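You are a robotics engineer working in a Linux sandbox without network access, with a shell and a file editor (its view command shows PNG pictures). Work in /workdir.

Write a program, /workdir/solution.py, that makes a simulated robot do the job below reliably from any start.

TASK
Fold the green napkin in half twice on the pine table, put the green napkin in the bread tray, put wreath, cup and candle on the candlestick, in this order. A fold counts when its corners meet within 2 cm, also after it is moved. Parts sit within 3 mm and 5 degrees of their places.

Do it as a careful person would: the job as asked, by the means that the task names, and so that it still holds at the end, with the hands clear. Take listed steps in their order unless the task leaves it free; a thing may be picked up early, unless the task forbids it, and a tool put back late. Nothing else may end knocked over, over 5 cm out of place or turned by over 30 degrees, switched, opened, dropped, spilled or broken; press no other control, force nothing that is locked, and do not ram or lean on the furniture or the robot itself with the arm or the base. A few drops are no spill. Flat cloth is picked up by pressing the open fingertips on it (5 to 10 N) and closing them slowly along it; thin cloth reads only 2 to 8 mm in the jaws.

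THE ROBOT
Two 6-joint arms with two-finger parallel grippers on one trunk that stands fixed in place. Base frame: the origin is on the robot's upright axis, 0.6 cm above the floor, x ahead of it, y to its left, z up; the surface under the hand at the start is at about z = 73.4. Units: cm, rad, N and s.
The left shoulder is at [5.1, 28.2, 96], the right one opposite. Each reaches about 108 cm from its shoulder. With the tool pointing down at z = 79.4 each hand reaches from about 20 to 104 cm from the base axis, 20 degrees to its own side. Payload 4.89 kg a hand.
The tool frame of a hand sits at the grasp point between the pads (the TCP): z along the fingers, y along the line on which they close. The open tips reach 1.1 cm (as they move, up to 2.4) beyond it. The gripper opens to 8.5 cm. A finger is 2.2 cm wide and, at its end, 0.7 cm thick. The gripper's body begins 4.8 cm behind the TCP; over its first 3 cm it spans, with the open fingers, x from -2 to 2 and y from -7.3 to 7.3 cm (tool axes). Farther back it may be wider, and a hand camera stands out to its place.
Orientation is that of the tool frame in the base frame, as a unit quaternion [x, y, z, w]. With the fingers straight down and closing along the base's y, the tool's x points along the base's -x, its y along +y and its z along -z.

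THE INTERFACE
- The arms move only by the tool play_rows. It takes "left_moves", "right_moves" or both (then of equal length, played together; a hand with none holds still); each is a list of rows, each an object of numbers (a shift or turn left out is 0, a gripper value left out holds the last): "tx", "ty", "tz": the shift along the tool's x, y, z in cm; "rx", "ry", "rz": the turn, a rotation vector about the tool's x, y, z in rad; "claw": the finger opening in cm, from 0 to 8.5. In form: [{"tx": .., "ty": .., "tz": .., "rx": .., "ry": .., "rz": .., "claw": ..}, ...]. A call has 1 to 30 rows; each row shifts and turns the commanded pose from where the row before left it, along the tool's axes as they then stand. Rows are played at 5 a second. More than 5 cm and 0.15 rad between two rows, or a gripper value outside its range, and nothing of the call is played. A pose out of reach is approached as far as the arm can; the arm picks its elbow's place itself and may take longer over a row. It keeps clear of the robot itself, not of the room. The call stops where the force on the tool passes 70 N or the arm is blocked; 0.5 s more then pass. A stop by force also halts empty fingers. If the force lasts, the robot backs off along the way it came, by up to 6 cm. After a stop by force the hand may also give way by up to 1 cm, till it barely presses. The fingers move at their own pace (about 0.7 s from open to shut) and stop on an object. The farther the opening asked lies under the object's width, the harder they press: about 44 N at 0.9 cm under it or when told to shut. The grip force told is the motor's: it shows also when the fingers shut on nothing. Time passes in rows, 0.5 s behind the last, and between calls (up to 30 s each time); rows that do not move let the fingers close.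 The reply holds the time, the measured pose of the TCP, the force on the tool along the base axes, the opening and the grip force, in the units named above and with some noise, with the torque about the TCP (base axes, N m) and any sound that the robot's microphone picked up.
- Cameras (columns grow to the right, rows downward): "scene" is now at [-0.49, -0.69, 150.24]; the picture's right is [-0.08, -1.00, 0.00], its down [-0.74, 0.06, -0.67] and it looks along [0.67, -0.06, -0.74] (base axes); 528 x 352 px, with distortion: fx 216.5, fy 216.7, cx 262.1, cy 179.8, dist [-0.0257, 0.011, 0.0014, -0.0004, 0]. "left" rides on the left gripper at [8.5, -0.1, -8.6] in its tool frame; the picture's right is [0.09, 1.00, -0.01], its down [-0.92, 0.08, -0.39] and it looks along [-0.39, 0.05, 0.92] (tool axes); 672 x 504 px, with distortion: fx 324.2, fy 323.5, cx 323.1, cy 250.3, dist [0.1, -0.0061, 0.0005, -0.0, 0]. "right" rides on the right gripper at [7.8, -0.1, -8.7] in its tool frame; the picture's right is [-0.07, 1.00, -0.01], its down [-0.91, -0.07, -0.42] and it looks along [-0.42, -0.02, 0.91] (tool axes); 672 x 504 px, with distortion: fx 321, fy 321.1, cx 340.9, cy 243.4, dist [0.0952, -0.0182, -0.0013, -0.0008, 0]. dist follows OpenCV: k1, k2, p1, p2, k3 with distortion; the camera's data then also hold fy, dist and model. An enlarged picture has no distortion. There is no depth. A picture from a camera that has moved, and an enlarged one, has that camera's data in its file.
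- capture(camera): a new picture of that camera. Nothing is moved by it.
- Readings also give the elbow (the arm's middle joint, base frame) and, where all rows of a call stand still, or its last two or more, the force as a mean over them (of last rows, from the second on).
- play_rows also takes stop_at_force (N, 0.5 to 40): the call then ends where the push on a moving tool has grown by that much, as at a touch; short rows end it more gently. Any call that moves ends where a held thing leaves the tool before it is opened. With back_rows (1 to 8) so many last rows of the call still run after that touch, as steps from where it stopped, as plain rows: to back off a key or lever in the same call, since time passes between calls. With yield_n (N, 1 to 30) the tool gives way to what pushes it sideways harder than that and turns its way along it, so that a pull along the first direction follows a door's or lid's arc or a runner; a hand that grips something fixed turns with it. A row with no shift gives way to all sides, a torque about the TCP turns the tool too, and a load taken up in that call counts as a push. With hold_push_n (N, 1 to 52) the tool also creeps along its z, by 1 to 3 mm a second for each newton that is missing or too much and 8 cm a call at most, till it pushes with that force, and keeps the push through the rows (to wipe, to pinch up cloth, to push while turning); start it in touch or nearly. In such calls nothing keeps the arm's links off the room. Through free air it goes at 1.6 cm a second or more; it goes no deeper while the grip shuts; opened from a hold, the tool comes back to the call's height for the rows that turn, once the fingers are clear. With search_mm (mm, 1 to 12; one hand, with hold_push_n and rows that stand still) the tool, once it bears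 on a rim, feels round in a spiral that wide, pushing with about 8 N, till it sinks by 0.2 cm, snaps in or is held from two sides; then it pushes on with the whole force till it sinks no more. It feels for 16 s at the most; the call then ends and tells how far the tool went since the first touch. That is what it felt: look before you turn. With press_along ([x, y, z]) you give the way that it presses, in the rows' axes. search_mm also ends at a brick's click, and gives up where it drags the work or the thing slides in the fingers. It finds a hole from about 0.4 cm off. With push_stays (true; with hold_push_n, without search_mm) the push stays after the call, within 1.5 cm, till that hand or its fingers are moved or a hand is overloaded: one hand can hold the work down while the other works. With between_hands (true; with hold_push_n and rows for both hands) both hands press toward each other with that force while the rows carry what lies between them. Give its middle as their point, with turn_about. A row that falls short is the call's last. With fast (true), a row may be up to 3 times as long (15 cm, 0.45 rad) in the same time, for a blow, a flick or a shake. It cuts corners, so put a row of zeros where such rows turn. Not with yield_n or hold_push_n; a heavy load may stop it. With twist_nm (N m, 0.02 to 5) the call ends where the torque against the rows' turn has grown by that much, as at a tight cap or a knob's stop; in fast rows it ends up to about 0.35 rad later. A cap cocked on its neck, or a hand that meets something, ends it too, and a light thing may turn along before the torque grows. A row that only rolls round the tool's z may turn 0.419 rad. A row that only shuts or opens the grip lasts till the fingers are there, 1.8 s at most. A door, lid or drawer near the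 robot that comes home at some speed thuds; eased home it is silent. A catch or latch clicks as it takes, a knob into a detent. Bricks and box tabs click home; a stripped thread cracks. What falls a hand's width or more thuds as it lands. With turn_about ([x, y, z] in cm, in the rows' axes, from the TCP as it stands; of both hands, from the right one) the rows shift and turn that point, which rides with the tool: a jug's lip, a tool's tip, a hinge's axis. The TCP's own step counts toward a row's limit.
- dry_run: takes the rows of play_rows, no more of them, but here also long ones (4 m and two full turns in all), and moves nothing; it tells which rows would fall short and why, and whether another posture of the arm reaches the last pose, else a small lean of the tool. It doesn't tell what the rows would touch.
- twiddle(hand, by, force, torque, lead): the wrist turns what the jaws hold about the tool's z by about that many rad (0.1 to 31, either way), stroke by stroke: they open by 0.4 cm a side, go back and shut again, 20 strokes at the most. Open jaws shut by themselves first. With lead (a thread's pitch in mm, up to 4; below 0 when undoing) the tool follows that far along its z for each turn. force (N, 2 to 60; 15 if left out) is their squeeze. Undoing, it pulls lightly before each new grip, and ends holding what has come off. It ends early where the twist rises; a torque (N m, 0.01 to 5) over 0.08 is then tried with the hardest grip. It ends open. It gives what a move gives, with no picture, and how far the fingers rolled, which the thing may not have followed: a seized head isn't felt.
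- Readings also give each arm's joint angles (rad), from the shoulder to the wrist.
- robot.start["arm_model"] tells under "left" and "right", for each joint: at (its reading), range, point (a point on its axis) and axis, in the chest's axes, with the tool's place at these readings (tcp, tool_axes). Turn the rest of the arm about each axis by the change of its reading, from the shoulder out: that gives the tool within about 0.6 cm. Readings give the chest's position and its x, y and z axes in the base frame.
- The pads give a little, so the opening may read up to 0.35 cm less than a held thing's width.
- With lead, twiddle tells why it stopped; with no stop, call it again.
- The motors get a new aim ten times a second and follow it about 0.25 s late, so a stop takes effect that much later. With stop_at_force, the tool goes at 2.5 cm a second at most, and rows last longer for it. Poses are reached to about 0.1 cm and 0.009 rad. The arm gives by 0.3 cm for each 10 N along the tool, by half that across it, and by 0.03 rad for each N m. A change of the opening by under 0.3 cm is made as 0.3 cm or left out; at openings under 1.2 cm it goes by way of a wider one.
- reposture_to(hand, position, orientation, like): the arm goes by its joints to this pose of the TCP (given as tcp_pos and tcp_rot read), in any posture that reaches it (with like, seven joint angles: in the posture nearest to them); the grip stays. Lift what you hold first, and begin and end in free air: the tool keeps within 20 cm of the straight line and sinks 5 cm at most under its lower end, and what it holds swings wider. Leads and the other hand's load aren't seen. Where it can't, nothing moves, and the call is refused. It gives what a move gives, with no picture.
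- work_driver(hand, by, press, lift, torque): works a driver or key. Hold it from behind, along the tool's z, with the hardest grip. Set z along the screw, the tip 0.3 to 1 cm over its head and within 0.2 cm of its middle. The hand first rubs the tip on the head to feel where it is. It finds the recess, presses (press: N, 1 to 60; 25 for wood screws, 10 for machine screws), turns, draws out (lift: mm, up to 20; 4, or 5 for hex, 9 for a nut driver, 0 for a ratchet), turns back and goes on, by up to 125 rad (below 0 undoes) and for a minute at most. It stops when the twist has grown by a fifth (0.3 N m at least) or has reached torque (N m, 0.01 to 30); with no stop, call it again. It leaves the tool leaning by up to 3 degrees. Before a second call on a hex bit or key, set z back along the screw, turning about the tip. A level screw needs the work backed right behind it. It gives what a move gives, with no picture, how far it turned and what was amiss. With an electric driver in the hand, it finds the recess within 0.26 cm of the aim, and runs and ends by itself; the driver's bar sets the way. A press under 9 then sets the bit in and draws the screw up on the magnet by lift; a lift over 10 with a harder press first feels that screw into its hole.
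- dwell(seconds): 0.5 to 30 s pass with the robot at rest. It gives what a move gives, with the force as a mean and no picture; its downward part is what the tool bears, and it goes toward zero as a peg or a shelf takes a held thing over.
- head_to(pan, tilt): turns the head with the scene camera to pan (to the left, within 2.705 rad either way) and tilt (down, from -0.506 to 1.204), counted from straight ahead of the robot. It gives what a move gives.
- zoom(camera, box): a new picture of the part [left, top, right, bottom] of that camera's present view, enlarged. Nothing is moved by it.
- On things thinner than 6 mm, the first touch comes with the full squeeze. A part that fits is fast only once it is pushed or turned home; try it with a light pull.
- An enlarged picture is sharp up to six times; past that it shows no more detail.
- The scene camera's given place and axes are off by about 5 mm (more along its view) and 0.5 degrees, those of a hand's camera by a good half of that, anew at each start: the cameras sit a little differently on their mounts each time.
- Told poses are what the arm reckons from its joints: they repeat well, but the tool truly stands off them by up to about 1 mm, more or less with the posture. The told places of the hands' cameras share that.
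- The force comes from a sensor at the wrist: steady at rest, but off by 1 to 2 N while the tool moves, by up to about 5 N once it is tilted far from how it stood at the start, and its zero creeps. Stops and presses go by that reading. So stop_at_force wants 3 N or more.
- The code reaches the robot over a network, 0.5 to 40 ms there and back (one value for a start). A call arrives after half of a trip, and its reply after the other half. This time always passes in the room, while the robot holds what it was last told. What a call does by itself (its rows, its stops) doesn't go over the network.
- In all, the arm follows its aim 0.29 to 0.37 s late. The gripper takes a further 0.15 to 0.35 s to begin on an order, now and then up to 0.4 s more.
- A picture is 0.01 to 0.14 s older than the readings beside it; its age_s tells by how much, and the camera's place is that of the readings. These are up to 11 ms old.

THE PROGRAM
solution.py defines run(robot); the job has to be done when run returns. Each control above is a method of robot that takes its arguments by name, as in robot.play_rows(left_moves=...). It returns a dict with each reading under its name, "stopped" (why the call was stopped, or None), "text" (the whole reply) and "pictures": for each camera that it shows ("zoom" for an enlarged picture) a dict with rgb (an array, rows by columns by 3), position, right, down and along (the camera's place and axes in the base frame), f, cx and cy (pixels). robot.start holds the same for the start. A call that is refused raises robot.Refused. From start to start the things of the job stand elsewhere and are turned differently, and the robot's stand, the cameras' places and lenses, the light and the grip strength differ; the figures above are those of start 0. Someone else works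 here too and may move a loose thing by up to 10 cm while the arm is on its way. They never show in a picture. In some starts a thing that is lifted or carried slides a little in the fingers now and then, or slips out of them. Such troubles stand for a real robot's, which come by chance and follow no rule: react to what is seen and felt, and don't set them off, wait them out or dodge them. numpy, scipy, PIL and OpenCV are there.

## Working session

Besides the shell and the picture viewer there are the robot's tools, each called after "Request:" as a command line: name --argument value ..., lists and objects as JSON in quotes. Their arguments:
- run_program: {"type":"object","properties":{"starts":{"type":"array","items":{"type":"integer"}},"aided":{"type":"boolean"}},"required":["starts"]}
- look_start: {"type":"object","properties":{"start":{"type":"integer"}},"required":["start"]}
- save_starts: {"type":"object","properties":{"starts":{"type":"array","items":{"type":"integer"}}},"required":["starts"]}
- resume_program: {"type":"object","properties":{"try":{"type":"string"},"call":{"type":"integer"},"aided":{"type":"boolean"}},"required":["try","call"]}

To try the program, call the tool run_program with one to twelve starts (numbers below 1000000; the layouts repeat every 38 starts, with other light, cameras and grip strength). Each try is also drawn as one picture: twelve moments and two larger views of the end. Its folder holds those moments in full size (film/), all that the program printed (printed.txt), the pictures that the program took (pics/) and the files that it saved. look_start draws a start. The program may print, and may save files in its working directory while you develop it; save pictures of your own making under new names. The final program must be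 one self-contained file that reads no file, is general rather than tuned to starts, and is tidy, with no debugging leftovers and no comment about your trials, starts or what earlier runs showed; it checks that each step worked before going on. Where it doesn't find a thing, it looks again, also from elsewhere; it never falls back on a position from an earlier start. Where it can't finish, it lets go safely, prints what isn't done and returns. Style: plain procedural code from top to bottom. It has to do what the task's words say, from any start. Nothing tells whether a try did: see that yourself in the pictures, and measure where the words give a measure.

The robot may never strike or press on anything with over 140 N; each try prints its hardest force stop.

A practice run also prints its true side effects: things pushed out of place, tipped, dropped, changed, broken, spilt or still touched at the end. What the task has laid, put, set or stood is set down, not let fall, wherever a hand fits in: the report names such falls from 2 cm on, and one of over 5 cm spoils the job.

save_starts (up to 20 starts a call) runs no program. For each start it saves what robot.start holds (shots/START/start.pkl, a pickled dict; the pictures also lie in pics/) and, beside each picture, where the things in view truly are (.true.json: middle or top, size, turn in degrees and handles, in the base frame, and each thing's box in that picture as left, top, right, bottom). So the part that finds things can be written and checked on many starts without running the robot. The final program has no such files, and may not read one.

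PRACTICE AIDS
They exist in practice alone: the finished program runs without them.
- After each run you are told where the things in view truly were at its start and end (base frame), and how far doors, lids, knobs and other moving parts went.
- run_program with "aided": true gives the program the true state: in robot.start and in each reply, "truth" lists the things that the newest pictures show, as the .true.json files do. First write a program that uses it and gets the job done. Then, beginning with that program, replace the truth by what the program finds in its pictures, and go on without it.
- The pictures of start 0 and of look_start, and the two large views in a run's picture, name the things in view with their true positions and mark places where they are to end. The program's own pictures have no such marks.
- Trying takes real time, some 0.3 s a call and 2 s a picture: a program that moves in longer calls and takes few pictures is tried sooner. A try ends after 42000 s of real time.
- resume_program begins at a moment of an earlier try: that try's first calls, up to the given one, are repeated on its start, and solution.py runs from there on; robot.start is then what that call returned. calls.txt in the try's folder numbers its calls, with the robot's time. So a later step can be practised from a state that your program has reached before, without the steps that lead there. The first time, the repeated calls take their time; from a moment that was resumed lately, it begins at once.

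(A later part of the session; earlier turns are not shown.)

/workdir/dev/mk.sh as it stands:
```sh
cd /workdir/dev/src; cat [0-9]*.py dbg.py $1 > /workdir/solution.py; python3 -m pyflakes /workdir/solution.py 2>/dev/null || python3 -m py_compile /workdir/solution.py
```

View /workdir/runs/045_start1908/film.png

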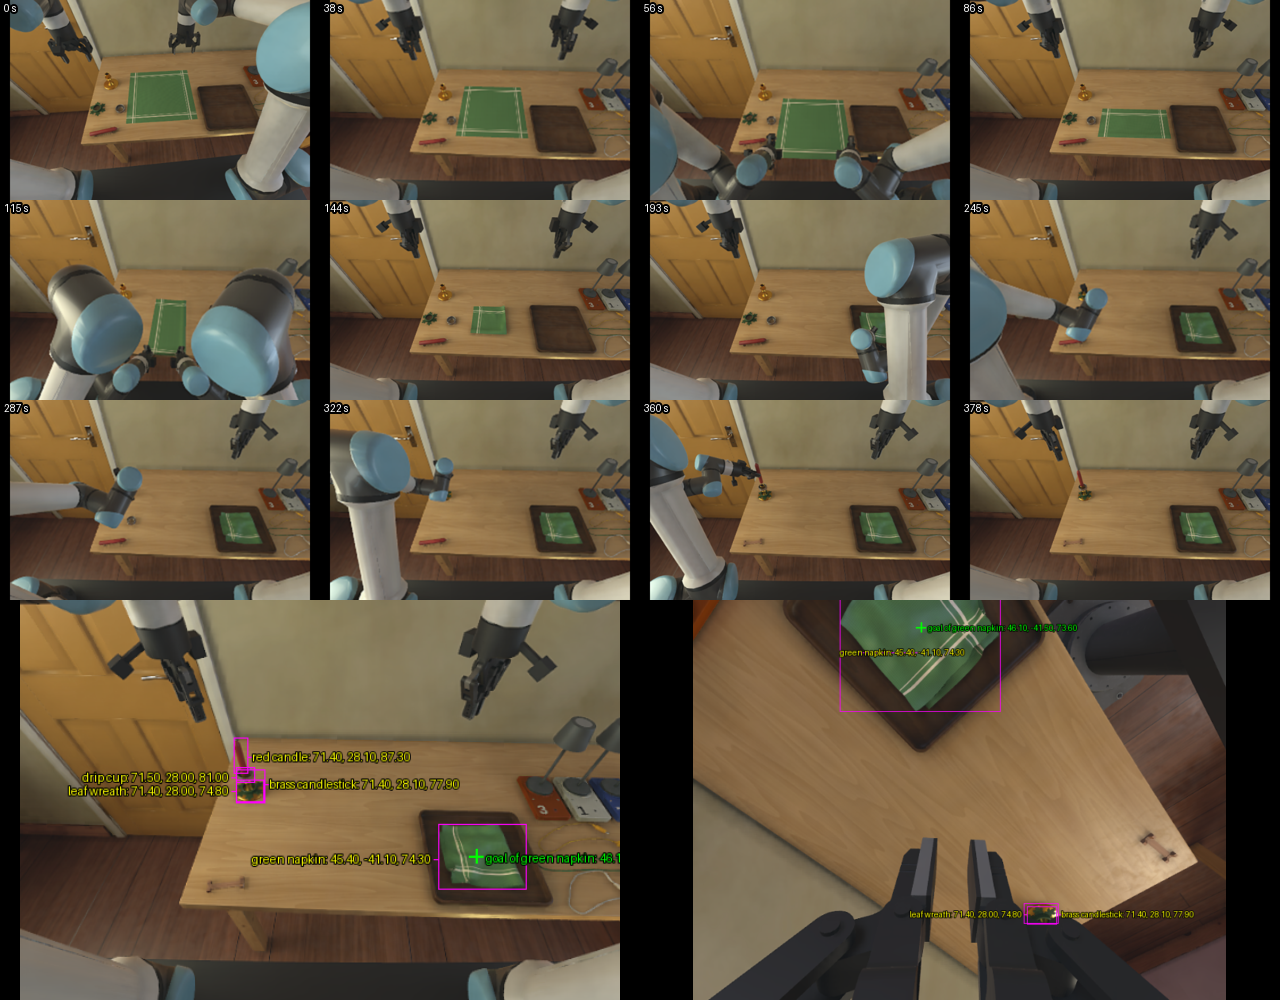

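Request:
run_program --starts '[1912,1913,1914,1915,1916,1917,1918,1919,1920,1921,1922,1923]'

```text
start 1912: the program ran to its end; ended at 319 s after 301 calls; force stops 0; side effects: none; picture: runs/046_start1912/film.png
truly, at the start (base frame, cm): green napkin middle [64.5, 8.7, 74.3], its own corners [[45.0, 29.2, 74.3], [44.1, -10.8, 74.3], [84.1, -11.8, 74.3], [85.0, 28.2, 74.3]], 100% lying open; pine table top [74.9, -43.9, 74.3], turned 179.0 degrees; bread tray top [68.5, -30.4, 74.9], turned -90.0 degrees; brass candlestick middle [88.9, 40.5, 79.0], turned 21.0 degrees; leaf wreath middle [61.1, 34.8, 75.0], turned 1.0 degrees; drip cup middle [74.9, 42.2, 75.0], turned 166.0 degrees; red candle middle [51.1, 36.0, 75.6], turned -171.0 degrees; candle rest middle [51.0, 36.3, 74.8], turned -80.0 degrees; bread tray middle [68.5, -30.4, 75.6], turned -90.0 degrees
truly, at the end (base frame, cm): green napkin middle [67.1, -30.1, 75.7], its own corners [[59.6, -21.8, 76.4], [59.4, -21.5, 76.5], [59.2, -21.2, 76.6], [59.0, -22.0, 76.5]], 24% lying open; pine table top [74.9, -43.9, 74.3], turned 179.0 degrees; bread tray top [68.5, -30.4, 74.9], turned -90.0 degrees; brass candlestick middle [88.9, 40.0, 79.0], turned 13.0 degrees; leaf wreath middle [89.0, 40.0, 76.0], turned -7.0 degrees; drip cup middle [88.8, 39.9, 82.0], turned 162.0 degrees; red candle middle [88.9, 40.0, 88.2], turned -54.0 degrees
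truly, parts that move: door lever turns from 0 (shut) to 40 (open) degrees: -0 at the start, -0 to -0 on the way, -0 at the end

start 1913: the program ran to its end; ended at 348 s after 350 calls; force stops 0; side effects: none; picture: runs/046_start1913/film.png
truly, at the start (base frame, cm): green napkin middle [77.2, 5.5, 73.2], its own corners [[55.3, 23.5, 73.2], [59.2, -16.3, 73.2], [99.0, -12.5, 73.2], [95.2, 27.3, 73.2]], 100% lying open; pine table top [85.3, -43.6, 73.2], turned -176.0 degrees; bread tray top [76.9, -29.5, 73.8], turned -85.0 degrees; brass candlestick middle [88.4, 36.5, 77.8], turned 124.0 degrees; leaf wreath middle [64.1, 41.2, 73.9], turned -77.0 degrees; drip cup middle [65.7, 32.6, 73.9], turned -111.0 degrees; red candle middle [49.5, 36.2, 74.5], turned 89.0 degrees; candle rest middle [49.5, 36.6, 73.7], turned -91.0 degrees; bread tray middle [76.9, -29.5, 74.4], turned -85.0 degrees
truly, at the end (base frame, cm): green napkin middle [75.2, -29.3, 74.3], its own corners [[66.5, -21.1, 73.9], [66.7, -21.7, 74.0], [66.2, -21.5, 74.1], [66.1, -21.5, 74.1]], 23% lying open; pine table top [85.3, -43.6, 73.2], turned -176.0 degrees; bread tray top [76.9, -29.5, 73.8], turned -85.0 degrees; brass candlestick middle [88.7, 36.0, 77.8], turned 128.0 degrees; leaf wreath middle [88.7, 35.8, 74.9], turned -74.0 degrees; drip cup middle [88.6, 35.9, 80.8], turned -108.0 degrees; red candle middle [88.7, 36.0, 87.0], turned -48.0 degrees
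truly, parts that move: door lever turns from 0 (shut) to 40 (open) degrees: -0 at the start, -0 to -0 on the way, -0 at the end

start 1914: the program ran to its end; ended at 438 s after 354 calls; force stops 0; side effects: none; picture: runs/046_start1914/film.png
truly, at the start (base frame, cm): green napkin middle [64.3, 5.0, 73.3], its own corners [[43.7, 24.3, 73.3], [45.0, -15.6, 73.3], [84.9, -14.4, 73.3], [83.6, 25.6, 73.3]], 100% lying open; pine table top [74.3, -44.5, 73.3], turned 179.0 degrees; bread tray top [69.8, -31.5, 73.8], turned -99.0 degrees; brass candlestick middle [89.1, 32.9, 77.9], turned -72.0 degrees; leaf wreath middle [59.5, 36.1, 74.0], turned -85.0 degrees; drip cup middle [74.2, 30.2, 74.0], turned -152.0 degrees; red candle middle [47.0, 39.5, 74.6], turned 87.0 degrees; bread tray middle [69.8, -31.5, 74.4], turned -99.0 degrees; candle rest middle [47.0, 39.8, 73.8], turned -93.0 degrees
truly, at the end (base frame, cm): green napkin middle [68.5, -33.5, 74.4], its own corners [[61.3, -24.3, 75.4], [63.4, -23.7, 75.7], [61.6, -23.7, 75.6], [61.1, -24.5, 75.4]], 24% lying open; pine table top [74.3, -44.5, 73.3], turned 179.0 degrees; bread tray top [69.5, -33.6, 73.8], turned -99.0 degrees; brass candlestick middle [89.0, 32.9, 77.9], turned -72.0 degrees; leaf wreath middle [89.2, 33.0, 74.9], turned -85.0 degrees; drip cup middle [89.0, 32.9, 80.9], turned -152.0 degrees; red candle middle [89.1, 32.9, 87.1], turned -54.0 degrees
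truly, parts that move: door lever turns from 0 (shut) to 40 (open) degrees: -0 at the start, -0 to -0 on the way, -0 at the end

start 1915: the program ran to its end; ended at 308 s after 311 calls; force stops 0; side effects: none; picture: runs/046_start1915/film.png
truly, at the start (base frame, cm): green napkin middle [65.1, -1.2, 74.7], its own corners [[46.1, 19.8, 74.7], [44.2, -20.2, 74.7], [84.1, -22.1, 74.7], [86.1, 17.8, 74.7]], 100% lying open; pine table top [71.5, -50.3, 74.7], turned 178.0 degrees; bread tray top [67.1, -37.3, 75.3], turned -85.0 degrees; brass candlestick middle [78.3, 38.2, 79.6], turned 20.0 degrees; leaf wreath middle [61.3, 36.7, 75.5], turned 84.0 degrees; drip cup middle [62.8, 27.4, 75.5], turned 175.0 degrees; red candle middle [47.7, 33.1, 76.0], turned -11.0 degrees; candle rest middle [49.0, 33.3, 75.2], turned -156.0 degrees; bread tray middle [67.1, -37.3, 76.0], turned -85.0 degrees
truly, at the end (base frame, cm): green napkin middle [65.8, -37.1, 75.9], its own corners [[57.2, -29.3, 76.3], [56.8, -29.1, 76.3], [56.6, -28.6, 76.0], [56.7, -29.4, 76.6]], 24% lying open; pine table top [71.5, -50.3, 74.7], turned 178.0 degrees; bread tray top [67.1, -37.3, 75.3], turned -85.0 degrees; brass candlestick middle [78.3, 38.2, 79.6], turned 20.0 degrees; leaf wreath middle [78.2, 38.2, 76.5], turned 83.0 degrees; drip cup middle [78.3, 38.2, 82.7], turned 176.0 degrees; red candle middle [78.3, 38.2, 89.1], turned -44.0 degrees
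truly, parts that move: door lever turns from 0 (shut) to 40 (open) degrees: -0 at the start, -0 to -0 on the way, -0 at the end

start 1916: the program ran to its end; ended at 302 s after 304 calls; force stops 0; side effects: none; picture: runs/046_start1916/film.png
truly, at the start (base frame, cm): green napkin middle [69.9, -9.0, 75.0], its own corners [[51.0, 12.0, 75.0], [49.0, -27.9, 75.0], [88.9, -29.9, 75.0], [90.9, 10.0, 75.0]], 100% lying open; pine table top [68.0, -59.3, 75.0], turned 174.0 degrees; bread tray top [61.8, -45.6, 75.5], turned -89.0 degrees; brass candlestick middle [87.1, 24.9, 79.9], turned 179.0 degrees; leaf wreath middle [58.1, 26.3, 75.7], turned -122.0 degrees; drip cup middle [75.2, 29.1, 75.7], turned -24.0 degrees; red candle middle [48.1, 22.0, 76.3], turned -97.0 degrees; candle rest middle [48.2, 21.6, 75.5], turned -57.0 degrees
truly, at the end (base frame, cm): green napkin middle [60.8, -45.4, 76.1], its own corners [[53.4, -36.6, 77.6], [52.9, -37.1, 77.7], [52.8, -37.3, 77.6], [52.9, -36.5, 78.0]], 25% lying open; pine table top [68.0, -59.3, 75.0], turned 174.0 degrees; bread tray top [61.8, -45.6, 75.5], turned -89.0 degrees; brass candlestick middle [87.1, 24.9, 79.9], turned 179.0 degrees; leaf wreath middle [87.2, 24.9, 76.7], turned -121.0 degrees; drip cup middle [87.1, 24.8, 83.0], turned -23.0 degrees; red candle middle [87.1, 24.9, 89.5], turned -58.0 degrees
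truly, parts that move: door lever turns from 0 (shut) to 40 (open) degrees: -0 at the start, -0 to -0 on the way, -0 at the end

start 1917: the program ran to its end; ended at 322 s after 315 calls; force stops 0; side effects: none; picture: runs/046_start1917/film.png
truly, at the start (base frame, cm): green napkin middle [62.5, -3.6, 73.3], its own corners [[45.0, 18.6, 73.3], [40.3, -21.1, 73.3], [80.0, -25.8, 73.3], [84.7, 13.9, 73.3]], 100% lying open; pine table top [69.0, -55.2, 73.3], turned 174.0 degrees; bread tray top [54.7, -40.1, 73.9], turned -94.0 degrees; brass candlestick middle [90.5, 23.3, 77.9], turned -46.0 degrees; leaf wreath middle [76.5, 22.8, 74.0], turned 99.0 degrees; drip cup middle [61.7, 25.3, 74.0], turned -22.0 degrees; red candle middle [48.1, 27.9, 74.6], turned 170.0 degrees; bread tray middle [54.7, -40.1, 74.5], turned -94.0 degrees; candle rest middle [48.2, 28.3, 73.8], turned -100.0 degrees
truly, at the end (base frame, cm): green napkin middle [54.0, -39.5, 74.4], its own corners [[46.9, -30.2, 75.1], [46.4, -30.1, 75.2], [46.0, -30.0, 74.2], [46.5, -30.1, 75.5]], 24% lying open; pine table top [69.0, -55.2, 73.3], turned 174.0 degrees; bread tray top [54.7, -40.1, 73.9], turned -94.0 degrees; brass candlestick middle [90.5, 23.3, 77.9], turned -47.0 degrees; leaf wreath middle [90.7, 23.4, 74.9], turned 98.0 degrees; drip cup middle [90.5, 23.3, 80.9], turned -22.0 degrees; red candle middle [90.5, 23.3, 87.0], turned -59.0 degrees; candle rest middle [48.2, 28.3, 73.8], turned -100.0 degrees
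truly, parts that move: door lever turns from 0 (shut) to 40 (open) degrees: -0 at the start, -0 to -0 on the way, -0 at the end

start 1918: the program ran to its end; ended at 313 s after 329 calls; force stops 0; side effects: none; picture: runs/046_start1918/film.png
truly, at the start (base frame, cm): green napkin middle [64.2, -1.8, 74.1], its own corners [[45.1, 19.1, 74.1], [43.3, -20.9, 74.1], [83.3, -22.7, 74.1], [85.1, 17.3, 74.1]], 100% lying open; pine table top [69.8, -51.3, 74.0], turned 177.0 degrees; bread tray top [56.4, -36.5, 74.6], turned -95.0 degrees; brass candlestick middle [78.8, 26.4, 78.8], turned 177.0 degrees; leaf wreath middle [56.5, 38.5, 74.8], turned 56.0 degrees; drip cup middle [59.3, 25.5, 74.8], turned -88.0 degrees; red candle middle [47.2, 31.6, 75.3], turned 170.0 degrees; candle rest middle [47.8, 32.3, 74.6], turned -43.0 degrees; bread tray middle [56.4, -36.5, 75.3], turned -95.0 degrees
truly, at the end (base frame, cm): green napkin middle [54.9, -36.0, 75.2], its own corners [[47.8, -26.8, 75.3], [47.8, -26.2, 75.3], [47.8, -25.9, 74.7], [47.6, -27.7, 75.1]], 24% lying open; pine table top [69.8, -51.3, 74.0], turned 177.0 degrees; bread tray top [56.4, -36.5, 74.6], turned -95.0 degrees; brass candlestick middle [78.8, 26.4, 78.8], turned 177.0 degrees; leaf wreath middle [78.7, 26.4, 75.8], turned 55.0 degrees; drip cup middle [78.9, 26.4, 81.9], turned -88.0 degrees; red candle middle [78.8, 26.4, 88.2], turned -64.0 degrees

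start 1919: the program ran to its end; ended at 305 s after 321 calls; force stops 0; side effects: none; picture: runs/046_start1919/film.png
truly, at the start (base frame, cm): green napkin middle [71.9, -10.3, 73.3], its own corners [[50.6, 8.3, 73.3], [53.4, -31.6, 73.3], [93.3, -28.8, 73.3], [90.5, 11.1, 73.3]], 100% lying open; pine table top [83.1, -60.3, 73.2], turned -180.0 degrees; bread tray top [64.4, -49.2, 73.9], turned -88.0 degrees; brass candlestick middle [93.3, 25.7, 78.1], turned -135.0 degrees; leaf wreath middle [72.6, 25.9, 74.0], turned -111.0 degrees; drip cup middle [73.5, 15.5, 74.0], turned -85.0 degrees; red candle middle [54.1, 23.0, 74.6], turned 70.0 degrees; candle rest middle [54.8, 24.2, 73.8], turned -60.0 degrees
truly, at the end (base frame, cm): green napkin middle [62.7, -48.1, 74.6], its own corners [[55.0, -39.7, 75.5], [54.6, -39.8, 75.0], [54.4, -39.2, 74.3], [54.3, -40.2, 75.9]], 24% lying open; pine table top [83.1, -60.3, 73.2], turned -180.0 degrees; bread tray top [64.4, -49.2, 73.9], turned -88.0 degrees; brass candlestick middle [93.3, 25.7, 78.1], turned -135.0 degrees; leaf wreath middle [93.3, 25.8, 75.0], turned -108.0 degrees; drip cup middle [93.3, 25.8, 81.2], turned -86.0 degrees; red candle middle [93.2, 25.8, 87.5], turned -52.0 degrees; candle rest middle [54.8, 24.2, 73.8], turned -60.0 degrees
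truly, parts that move: door lever turns from 0 (shut) to 40 (open) degrees: -0 at the start, -0 to -0 on the way, -0 at the end

start 1920: the program ran to its end; ended at 313 s after 318 calls; force stops 0; side effects: none; picture: runs/046_start1920/film.png
truly, at the start (base frame, cm): green napkin middle [58.7, 8.1, 74.1], its own corners [[38.6, 28.0, 74.1], [38.7, -12.0, 74.1], [78.7, -11.9, 74.1], [78.6, 28.1, 74.1]], 100% lying open; pine table top [68.1, -42.3, 74.1], turned -178.0 degrees; bread tray top [49.5, -30.5, 74.7], turned -92.0 degrees; brass candlestick middle [83.6, 38.7, 79.0], turned -178.0 degrees; leaf wreath middle [48.1, 45.8, 74.9], turned 19.0 degrees; drip cup middle [65.1, 32.9, 74.9], turned 147.0 degrees; red candle middle [38.6, 41.5, 75.5], turned 92.0 degrees; candle rest middle [38.6, 41.9, 74.6], turned -88.0 degrees; bread tray middle [49.5, -30.5, 75.4], turned -92.0 degrees
truly, at the end (base frame, cm): green napkin middle [48.5, -30.3, 75.2], its own corners [[40.9, -21.4, 75.5], [41.0, -21.3, 75.4], [40.4, -20.8, 75.2], [40.8, -21.5, 75.5]], 25% lying open; pine table top [68.1, -42.3, 74.1], turned -178.0 degrees; bread tray top [49.5, -30.5, 74.7], turned -92.0 degrees; brass candlestick middle [83.5, 38.7, 79.0], turned -178.0 degrees; leaf wreath middle [83.6, 38.7, 75.9], turned 19.0 degrees; drip cup middle [83.6, 38.8, 82.2], turned 139.0 degrees; red candle middle [83.6, 38.7, 88.8], turned -48.0 degrees; bread tray middle [49.5, -30.5, 75.4], turned -92.0 degrees
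truly, parts that move: door lever turns from 0 (shut) to 40 (open) degrees: -0 at the start, -0 to -0 on the way, -0 at the end

start 1921: the program ran to its end; ended at 306 s after 327 calls; force stops 0; side effects: none; picture: runs/046_start1921/film.png
truly, at the start (base frame, cm): green napkin middle [53.4, 6.7, 74.6], its own corners [[32.7, 26.0, 74.6], [34.0, -14.0, 74.6], [74.0, -12.6, 74.6], [72.7, 27.3, 74.6]], 100% lying open; pine table top [67.5, -43.1, 74.6], turned -179.0 degrees; bread tray top [49.7, -29.4, 75.2], turned -86.0 degrees; brass candlestick middle [72.6, 35.0, 79.5], turned -108.0 degrees; leaf wreath middle [52.4, 44.0, 75.4], turned 26.0 degrees; drip cup middle [51.2, 34.6, 75.4], turned -62.0 degrees; red candle middle [37.4, 35.0, 76.0], turned 164.0 degrees; candle rest middle [37.2, 35.8, 75.2], turned -63.0 degrees; bread tray middle [49.7, -29.4, 75.8], turned -86.0 degrees
truly, at the end (base frame, cm): green napkin middle [49.4, -28.7, 75.7], its own corners [[40.5, -21.0, 76.7], [40.2, -20.6, 76.0], [39.9, -20.8, 75.6], [40.0, -21.1, 76.8]], 24% lying open; pine table top [67.5, -43.1, 74.6], turned -179.0 degrees; bread tray top [49.7, -29.4, 75.2], turned -86.0 degrees; brass candlestick middle [72.6, 35.0, 79.5], turned -108.0 degrees; leaf wreath middle [72.5, 34.9, 76.4], turned 24.0 degrees; drip cup middle [72.7, 35.0, 82.7], turned -64.0 degrees; red candle middle [72.6, 35.0, 89.2], turned -60.0 degrees; bread tray middle [49.7, -29.4, 75.8], turned -86.0 degrees

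start 1922: the program ran to its end; ended at 359 s after 354 calls; force stops 0; side effects: none; picture: runs/046_start1922/film.png
truly, at the start (base frame, cm): green napkin middle [69.6, -4.9, 74.5], its own corners [[51.4, 16.7, 74.5], [48.0, -23.1, 74.5], [87.9, -26.5, 74.5], [91.2, 13.4, 74.5]], 100% lying open; pine table top [70.5, -56.5, 74.5], turned 174.0 degrees; bread tray top [54.6, -42.6, 75.1], turned -100.0 degrees; brass candlestick middle [89.5, 26.6, 79.3], turned 67.0 degrees; leaf wreath middle [77.7, 27.3, 75.2], turned -104.0 degrees; drip cup middle [63.4, 21.1, 75.2], turned -101.0 degrees; red candle middle [55.6, 28.2, 75.7], turned -28.0 degrees; candle rest middle [56.9, 29.4, 75.0], turned -73.0 degrees; bread tray middle [54.6, -42.6, 75.7], turned -100.0 degrees
truly, at the end (base frame, cm): green napkin middle [53.7, -41.7, 75.6], its own corners [[46.9, -32.2, 76.3], [47.5, -31.8, 76.3], [46.9, -31.4, 75.4], [46.4, -32.3, 76.3]], 24% lying open; pine table top [70.5, -56.5, 74.5], turned 174.0 degrees; bread tray top [54.6, -42.6, 75.1], turned -100.0 degrees; brass candlestick middle [89.5, 26.6, 79.3], turned 67.0 degrees; leaf wreath middle [89.6, 26.6, 76.2], turned -107.0 degrees; drip cup middle [89.5, 26.6, 82.4], turned -96.0 degrees; red candle middle [89.5, 26.6, 88.7], turned -29.0 degrees
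truly, parts that move: door lever turns from 0 (shut) to 40 (open) degrees: -0 at the start, -0 to -0 on the way, -0 at the end

start 1923: the program ran to its end; ended at 340 s after 346 calls; force stops 0; side effects: none; picture: runs/046_start1923/film.png
truly, at the start (base frame, cm): green napkin middle [69.9, -6.3, 73.8], its own corners [[51.0, 14.7, 73.8], [48.9, -25.2, 73.8], [88.9, -27.3, 73.8], [91.0, 12.6, 73.8]], 100% lying open; pine table top [77.2, -57.7, 73.8], turned 177.0 degrees; bread tray top [65.9, -44.0, 74.4], turned -87.0 degrees; brass candlestick middle [97.0, 19.3, 78.7], turned 85.0 degrees; leaf wreath middle [77.5, 27.7, 74.6], turned -101.0 degrees; drip cup middle [80.8, 17.1, 74.6], turned 71.0 degrees; red candle middle [64.6, 23.0, 75.2], turned -160.0 degrees; candle rest middle [64.4, 23.3, 74.3], turned -69.0 degrees; bread tray middle [65.9, -44.0, 75.1], turned -87.0 degrees
truly, at the end (base frame, cm): green napkin middle [64.7, -44.0, 75.0], its own corners [[56.9, -36.0, 75.9], [56.5, -35.7, 76.0], [55.8, -35.1, 75.0], [56.4, -36.3, 76.3]], 25% lying open; pine table top [77.2, -57.7, 73.8], turned 177.0 degrees; bread tray top [65.9, -44.0, 74.4], turned -87.0 degrees; brass candlestick middle [97.0, 19.3, 78.7], turned 84.0 degrees; leaf wreath middle [96.9, 19.2, 75.6], turned -103.0 degrees; drip cup middle [97.1, 19.3, 81.8], turned 67.0 degrees; red candle middle [97.1, 19.3, 88.3], turned -60.0 degrees
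truly, parts that move: door lever turns from 0 (shut) to 40 (open) degrees: -0 at the start, -0 to -0 on the way, -0 at the end
```

```bash
cd /workdir/dev && for d in ../runs/046_*; do cat $d/printed.txt; done; cat fs.py; for r in 042 043 044; do python3 fs.py $r; done; ls ../runs | cut -c1-3 | uniq -c | tail -14 | tr '\n' ' '
```

```text
import sys,glob,re,numpy as np
for d in sorted(glob.glob('/workdir/runs/'+sys.argv[1]+'*')):
    L=open(d+'/log.txt').read().split('\n'); o=[d.split('start')[-1]]; f=lambda v:','.join('%.1f'%x for x in v); x0=0
    for l in L:
        if l.startswith('  grip left'): o.append('\n  t'+l.split()[5])
        if 'hem ahead' in l: o.append(('m%.1f' if 'left' in l else '%.1f')%float(l.split()[-1].replace('None','nan')))
        if '~lifted' in l and 'top' in l: x0=float(l.split()[5].split(',')[0])
        if '~laid' in l and 'top' in l and l.split()[-2]!='top': o.append('(%.1f)'%(float(l.split()[5].split(',')[0])-x0))
        if 'FOLD' in l and '|' in l:
            C=np.array([list(map(float,c.split(','))) for c in l.split()[3:7]]); mx=float(re.search(r'max (\S+)',l)[1])
            if l.strip().endswith(']'): o.append('[%s %s]'%(f(C[0]-C[3]),f(C[1]-C[2])) if mx>20 else '[%s max %.1f]'%(f((C[0]+C[3]-C[1]-C[2])/2),mx))
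            elif C[0,1]<-12 and mx<20: o.append('>%.1f'%mx); last=f((C[0]+C[3]-C[1]-C[2])/2)+' '+l[l.index('top'):]
        if 'napkin seen' in l: o.append(last)
        if 'Stopped' in l: o.append(l[:70])
    print(*o)
11 
  t-0.7 m0.2 -0.8 [-0.5,-0.1,0.1 1.3,0.7,0.2] 
  t-0.7 m0.2 0.4 [-0.2,-0.2,0.2 max 1.2]
43 
  t-0.7 m1.0 0.8 [-0.9,-0.6,0.4 -1.0,0.4,1.0] 
  t-0.7 m0.1 -0.1 [-0.9,0.3,0.2 max 1.2] >1.9 >1.8 -0.5,-1.0,0.2 top 4.8
51 
  t-0.4 m0.8 1.4 [-0.9,-0.6,0.3 -1.1,0.7,0.0] 
  t-0.6 m0.2 -1.2 [-0.1,0.2,0.0 max 1.2] >1.4 >1.4 -0.6,-0.5,0.1 top 6.4
61 
  t-0.4 m0.6 0.4 [-1.1,0.0,0.1 -0.6,0.7,0.1] 
  t-0.4 m0.2 0.3 [-0.0,-0.3,0.1 max 1.1] >1.1 >1.2 -0.1,-0.3,0.2 top 4.8
66 
  t-0.6 m-0.5 0.1 [-0.4,-0.7,0.1 -0.5,0.6,0.1] 
  t-0.6 m-0.4 0.5 [-0.2,-0.2,0.1 max 0.9] >2.0 >2.3 -0.5,-0.9,1.6 top 5.2
67 
  t-0.4 m0.5 1.0 [-0.9,-0.4,0.5 -1.0,0.5,0.0] 
  t-0.5 m-1.7 -2.0 m-1.9 -2.2 m-1.9 -1.9 [2.1,-0.1,0.0 max 2.6] >3.0 >3.0 0.2,2.5,0.2 top 3.5
68 
  t-0.7 m-0.3 0.2 [0.0,-0.4,0.1 -0.4,0.8,0.1] 
  t-0.7 m-2.2 -2.5 m-2.2 -2.4 m-2.2 -2.3 [2.6,-0.1,0.0 max 3.1] >3.5 >3.5 -0.4,3.0,-0.1 top 3.7
69 
  t-0.7 m-1.1 -1.5 [2.1,-0.7,0.4 1.6,0.5,0.1] 
  t-0.6 m-0.4 -0.1 [0.4,-0.3,0.3 max 2.7] >2.6 >2.3 0.5,0.5,0.8 top 4.3
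71 
  t-0.7 m0.7 0.1 [-1.0,-0.6,0.0 -0.8,0.6,0.0] 
  t-0.7 m0.1 -0.5 [-0.5,0.1,0.0 max 1.1] >1.8 >1.7 -0.4,-1.1,0.1 top 4.8
73 
  t-0.4 m0.9 0.7 [-0.2,-0.8,0.6 -1.3,0.6,0.2] 
  t-0.4 m0.6 -0.1 [-0.7,0.8,-0.1 max 1.6] >1.9 >1.9 -1.2,-0.9,-0.0 top 5.1
43 
  t-0.7 m0.2 -0.2 (0.0) [-0.2,-0.3,0.0 -0.3,0.4,0.0] 
  t-0.7 m-0.4 0.2 (-0.2) [-0.1,-0.3,0.0 max 0.6] >1.1 >0.6 >0.6 >0.6 >0.6 0.2,-0.3,0.1 top 5.2
59 
  t-0.7 m-0.5 0.5 (0.8) [0.0,-0.4,0.1 -0.3,0.3,0.3] 
  t-0.7 m-0.2 0.3 (-0.1) [-0.3,-0.2,0.1 max 0.7] >1.1 >1.1 >1.8 >1.8 >1.8 0.0,-0.6,1.1 top 4.6
66 
  t-0.6 m-0.3 -0.0 (0.2) [-0.2,-0.4,0.1 -0.5,0.6,0.1] 
  t-0.6 m-0.4 0.0 (0.0) [0.3,-0.4,0.1 max 0.7] >0.6 >0.5 >0.6 >1.3 Stopped because the napkin was not found. Not done: napkin in the tray
67 
  t-0.4 m-0.2 -0.2 (0.0) [-0.1,-0.5,0.0 -0.5,0.7,0.0] 
  t-0.5 m0.3 0.6 (0.4) m0.2 0.6 (0.8) m0.2 0.6 (1.1) m0.2 0.5 (1.6) [0.2,-0.4,0.1 max 0.8] >1.4 >1.0 >0.9 >0.9 >1.3 0.4,0.1,0.6 top 5.5
68 
  t-0.7 m-0.4 -0.1 (0.3) [-0.3,-0.3,0.1 -0.3,0.5,0.1] Stopped because the napkin's corners do not meet. Not done: the first 
69 
  t-0.7 m-0.0 -0.3 (0.2) [-0.3,-0.3,0.2 -0.3,0.8,0.2] 
  t-0.6 m-0.3 -0.3 (-0.1) [0.7,-0.2,0.1 max 1.0] >0.8 >0.6 >1.9 >2.4 >3.0 -0.6,-0.7,0.6 top 3.7
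71 
  t-0.6 m0.3 -0.4 (0.0) [-0.5,-0.6,0.0 -0.4,0.7,0.0] 
  t-0.7 m-0.3 -0.2 (0.1) [0.1,-0.3,0.1 max 0.8] >1.0 >0.7 >1.2 >1.0 >1.1 0.2,-0.1,0.2 top 4.4
73 
  t-0.4 m0.5 -0.1 (0.3) [0.0,-0.4,0.0 -0.5,0.8,0.0] 
  t-0.4 m0.4 -0.1 (0.8) [0.0,-0.1,0.8 max 1.2] >1.3 >1.0 >0.8 >0.8 >0.9 -0.4,0.1,0.6 top 3.3
128 
  t-0.7 m1.0 1.2 (1.7) m0.7 0.7 (2.3) m0.0 0.1 (2.4) [0.1,0.0,0.0 0.5,1.0,0.0] 
  t-0.7 m-0.5 0.4 (-0.1) [0.9,-0.5,0.1 max 1.8] >1.6 >1.6 0.4,0.4,0.5 top 4.3
68 
  t-0.7 m-0.3 -0.1 (0.4) [0.0,-0.3,0.1 -0.2,0.4,0.1] 
  t-0.7 m-0.3 -0.3 (0.1) [0.2,-0.2,0.1 max 0.5] >1.3 >1.3 0.1,-0.1,0.9 top 3.7
74 
  t-0.5 m-0.4 -0.1 (0.1) [-0.2,-0.5,0.0 -0.2,0.6,0.0] 
  t-0.5 m-0.8 0.9 (-0.6) [0.4,-0.7,0.1 max 1.1] >1.2 >1.2 0.5,0.1,0.5 top 4.8
75 
  t-0.7 m0.3 -0.3 (0.0) [-0.3,-0.5,0.0 -0.4,0.5,0.0] 
  t-0.7 m-0.6 0.1 (-0.3) [0.2,-0.4,0.1 max 0.8] >1.0 >0.7 0.2,-0.0,0.1 top 5.1
77 
  t-0.7 m0.2 -0.4 (0.0) [-0.3,-0.4,0.1 0.1,0.7,0.1] 
  t-0.7 m-0.3 0.6 (-0.1) [0.2,-0.6,0.1 max 0.9] >1.4 >1.4 0.8,-0.1,0.9 top 4.4
78 
  t-0.6 m-0.1 -0.3 (0.3) [-0.5,-0.5,0.5 -0.4,0.8,0.0] 
  t-0.7 m-0.3 0.5 (-0.1) [-0.2,-0.5,0.5 max 1.1] >1.4 >2.0 -0.4,-0.6,0.8 top 5.1
82 
  t-0.7 m0.4 -0.5 (0.0) [-0.6,-0.6,0.1 -0.4,0.7,0.1] 
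  t-0.7 m-0.6 -0.2 (-0.2) [-0.3,-0.6,0.6 max 1.5] >1.5 >1.4 0.5,-0.3,0.7 top 4.9
85 
  t-0.7 m-0.3 0.1 (0.4) [-0.9,-0.7,0.4 -0.6,0.7,0.1] 
  t-0.7 m0.4 0.5 (0.6) m0.3 0.4 (0.9) m0.3 0.4 (1.3) m0.2 0.3 (1.5) [-0.2,-0.5,0.1 max 1.3] >1.4 >1.1 0.2,-0.4,0.1 top 5.6
88 
  t-0.7 m-0.1 -0.1 (0.2) [-0.2,-0.5,0.0 -0.3,0.5,0.0] 
  t-0.6 m-0.3 0.1 (-0.1) [-0.5,-0.3,0.3 max 1.0] >1.1 >1.3 0.1,-0.7,1.0 top 4.6
96 
  t-0.7 m-0.5 -0.2 (0.1) [-0.3,-0.5,0.0 -0.3,0.6,0.0] 
  t-0.7 m-0.4 0.1 (-0.3) [0.1,-0.3,0.2 max 0.8] >0.9 >0.8 0.1,0.0,0.2 top 5.5
      2 032       4 033       6 034       4 035       8 037       4 038       8 039       8 040       8 041      10 042       8 043      10 044      12 045      12 046 
```

```bash
cd /workdir/dev && grep -v "RESULT\|wreath\|cup\|candle\|socket\|depth\|leaves\|offset" ../runs/044_start85/log.txt | cut -c1-190 | head -60
```

```text
variant 9 {} {}
  survey True [0.01, -0.0, 0.0] 0.86
calib 741 0.03 [39.99, 40.06, 40.01, 40.04] [[1.03, 1.01], [1.09, 0.98], [1.08, 1.0]]
  tray gap 2.46 [9.73, -15.96, 0.1]
t 25.0 ~slide 8.0,24.1 8.2,-15.9 48.2,-15.7 48.0,24.3 top 0.0 [[7.9, 24.0], [8.2, -16.0], [48.3, -15.6], [47.9, 24.3]] [109, 100, 93, 110]
  plan -0.01 -10.26 [0.0, 0.0] [0.0, 0.0] 0.0
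  spots {'left': (6.5, 14, -1), 'right': (6.5, -14, 1)}
t 40.6 ~slide 8.0,24.1 8.2,-15.9 48.2,-15.7 48.0,24.3 top 0.0 [[7.9, 24.0], [8.3, -16.0], [48.3, -15.7], [47.8, 24.3]] [78, 40, 34, 41]
  plan -0.01 -10.27 [0.0, 0.0] [0.0, 0.0] 0.0
  spots {'left': (6.5, 14, -1), 'right': (6.5, -14, 1)}
t 47.1 ~slide -1.8,23.7 -1.9,-15.4 38.0,-15.6 38.2,24.4 top 0.2 [[-1.9, 24.2], [-1.9, -15.5], [38.1, -15.6], [38.0, 24.4]] [0, 32, 35, 40]
t 47.1 at edge -1.8,23.7 -1.9,-15.4 38.0,-15.6 38.2,24.4 top 0.2 1
  grip left 22.16 1.94 0.3 -0.7
  grip right -13.48 1.9 0.0 -0.7
t 58.5 ~closed -0.6,23.4 -0.9,-14.8 38.2,-15.6 38.3,24.4 top 1.9 0.16 0.16
t 61.4 ~lifted -0.2,23.5 -0.7,-14.9 29.0,-16.0 29.4,24.0 top 17.7 [[29.0, -16.1], [29.3, 23.9]] [0, 50, 79, 27]
  hem ahead left 7 -0.33
  hem ahead right 4 0.06
t 68.2 ~laid 28.2,23.3 28.2,-15.4 29.4,-16.0 29.5,24.0 top 2.5 0.0
t 70.9 FOLD 28.6,23.3,0.4 28.9,-15.3,0.1 29.4,-16.0,0.0 29.5,24.0,0.0 | pairs 1.2 0.9 max 40.00 top 1.0
t 80.4 FOLD 28.6,23.3,0.4 28.9,-15.3,0.1 29.5,-16.0,0.0 29.5,24.0,0.0 | pairs 1.2 0.9 max 40.00 top 1.0 [-0.01, -0.09, -0.13, -0.09]
t 80.4 ~slide 28.6,23.3 28.9,-15.3 29.5,-16.0 29.5,24.0 top 1.0 [[29.4, 23.9], [9.5, 23.9], [9.5, -16.1], [29.4, -16.0]] [71, 92, 77, 105]
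  plan 1.57 -1.66 [-0.5, 2.0] [0.0, 2.0] 3.2
  spots {'left': (7, 3, 0.5), 'right': (33, 3, 2.07)}
t 84.8 ~slide 28.6,23.3 28.9,-15.3 29.5,-16.0 29.5,24.0 top 1.0 [[29.5, 23.9], [9.4, 24.0], [9.6, -16.1], [29.5, -16.1]] [63, 61, 65, 67]
  plan 1.57 -1.67 [-0.5, 2.0] [0.0, 2.0] 3.29
  spots {'left': (7, 3, 0.5), 'right': (33, 3, 2.07)}
t 94.6 ~slide -1.5,15.0 37.2,15.5 37.8,16.0 -2.1,16.0 top 0.7 [[-2.2, 16.0], [-2.2, -4.1], [37.9, -4.0], [37.7, 16.0]] [0, 55, 48, 37]
t 94.6 at edge -1.5,15.0 37.2,15.5 37.8,16.0 -2.1,16.0 top 0.7 1
  grip left 13.46 2.2 -0.05 -0.7
  grip right 0.26 2.21 -0.15 -0.7
t 107.8 ~closed -0.9,15.1 36.3,15.6 37.1,16.0 -1.3,15.7 top 2.7 0.21 0.21
t 110.6 ~lifted -0.4,15.1 27.7,15.7 28.5,16.2 -0.7,15.7 top 18.4 [[28.7, -3.6], [28.3, 16.2]] [0, 49, 95, 69]
  hem ahead left 10 0.36
  hem ahead right 8 0.52
t 117.4 ~laid 27.4,15.4 28.7,15.8 29.1,16.5 27.9,16.0 top 3.3 0.0
  hem ahead left 10 0.29
  hem ahead right 10 0.43
t 118.7 ~laid 27.8,15.4 29.0,15.8 29.4,16.5 28.2,16.0 top 3.3 0.44
  hem ahead left 9 0.27
  hem ahead right 10 0.38
t 120.0 ~laid 28.2,15.5 29.4,15.8 29.8,16.5 28.6,16.0 top 3.3 0.8
  hem ahead left 9 0.23
  hem ahead right 10 0.3
t 121.2 ~laid 28.4,15.4 29.6,15.8 30.0,16.5 28.9,16.0 top 3.3 1.12
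t 123.9 FOLD 29.4,15.4,0.1 29.6,15.8,0.1 30.0,16.5,0.0 30.0,16.0,0.1 | pairs 0.8 0.8 max 1.26 top 2.6
t 133.6 FOLD 29.3,15.5,0.1 29.6,15.9,0.1 30.0,16.6,0.0 30.0,16.1,0.2 | pairs 0.9 0.8 max 1.31 top 2.9 [0.09, -0.2, -0.04, -0.2]
  in tray (array([33.6, 14.6, 16.7, 35.6]), array([19.1, 18.5]))
t 133.6 ~slide 29.3,15.5 29.6,15.9 30.0,16.6 30.0,16.1 top 2.9 [[29.9, 16.4], [10.1, 15.8], [10.9, -4.1], [30.8, -3.4]] [74, 95, 77, 101]
  plan 2.32 -9.72 [0.0, 0.0] [0.0, 0.0] 0.04
  spots {'right': (9.5, 0, 1.5707963267948966)}
t 140.8 ~slide 29.3,15.5 29.6,15.9 30.0,16.6 30.0,16.1 top 2.9 [[29.9, 16.5], [10.2, 15.9], [10.9, -4.2], [30.9, -3.4]] [103, 85, 35, 81]
  plan 2.32 -9.67 [0.0, 0.0] [0.0, 0.0] 0.04
  spots {'right': (9.5, 0, 1.5707963267948966)}
t 153.9 ~slide -2.0,6.6 -2.5,6.8 -3.2,6.7 -2.8,6.7 top 3.0 [[-3.2, 6.5], [10.5, -8.0], [24.9, 5.6], [11.1, 20.4]] [59, 62, 49, 81]
t 153.9 at edge -2.0,6.6 -2.5,6.8 -3.2,6.7 -2.8,6.7 top 3.0 1
t 163.3 closed -1.3,6.8 -1.6,6.9 -1.9,6.7 -1.9,6.8 top 3.6 0.23
  t 172.2 tray seen off [0.42, -0.38] True [27.5, 27.5]
  bare in tray 0.0
t 181.1 ~laid 11.3,-24.0 11.2,-23.7 10.9,-23.6 10.9,-23.6 top 5.8
```

```bash
cd /workdir/dev && echo 'V["steps"] = 4' > p5.py && sh mk.sh ../p5.py; tail -3 /workdir/solution.py
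```

```text
ORDER = []
V = {}; V1 = {}; V2 = {}
V["steps"] = 4
```

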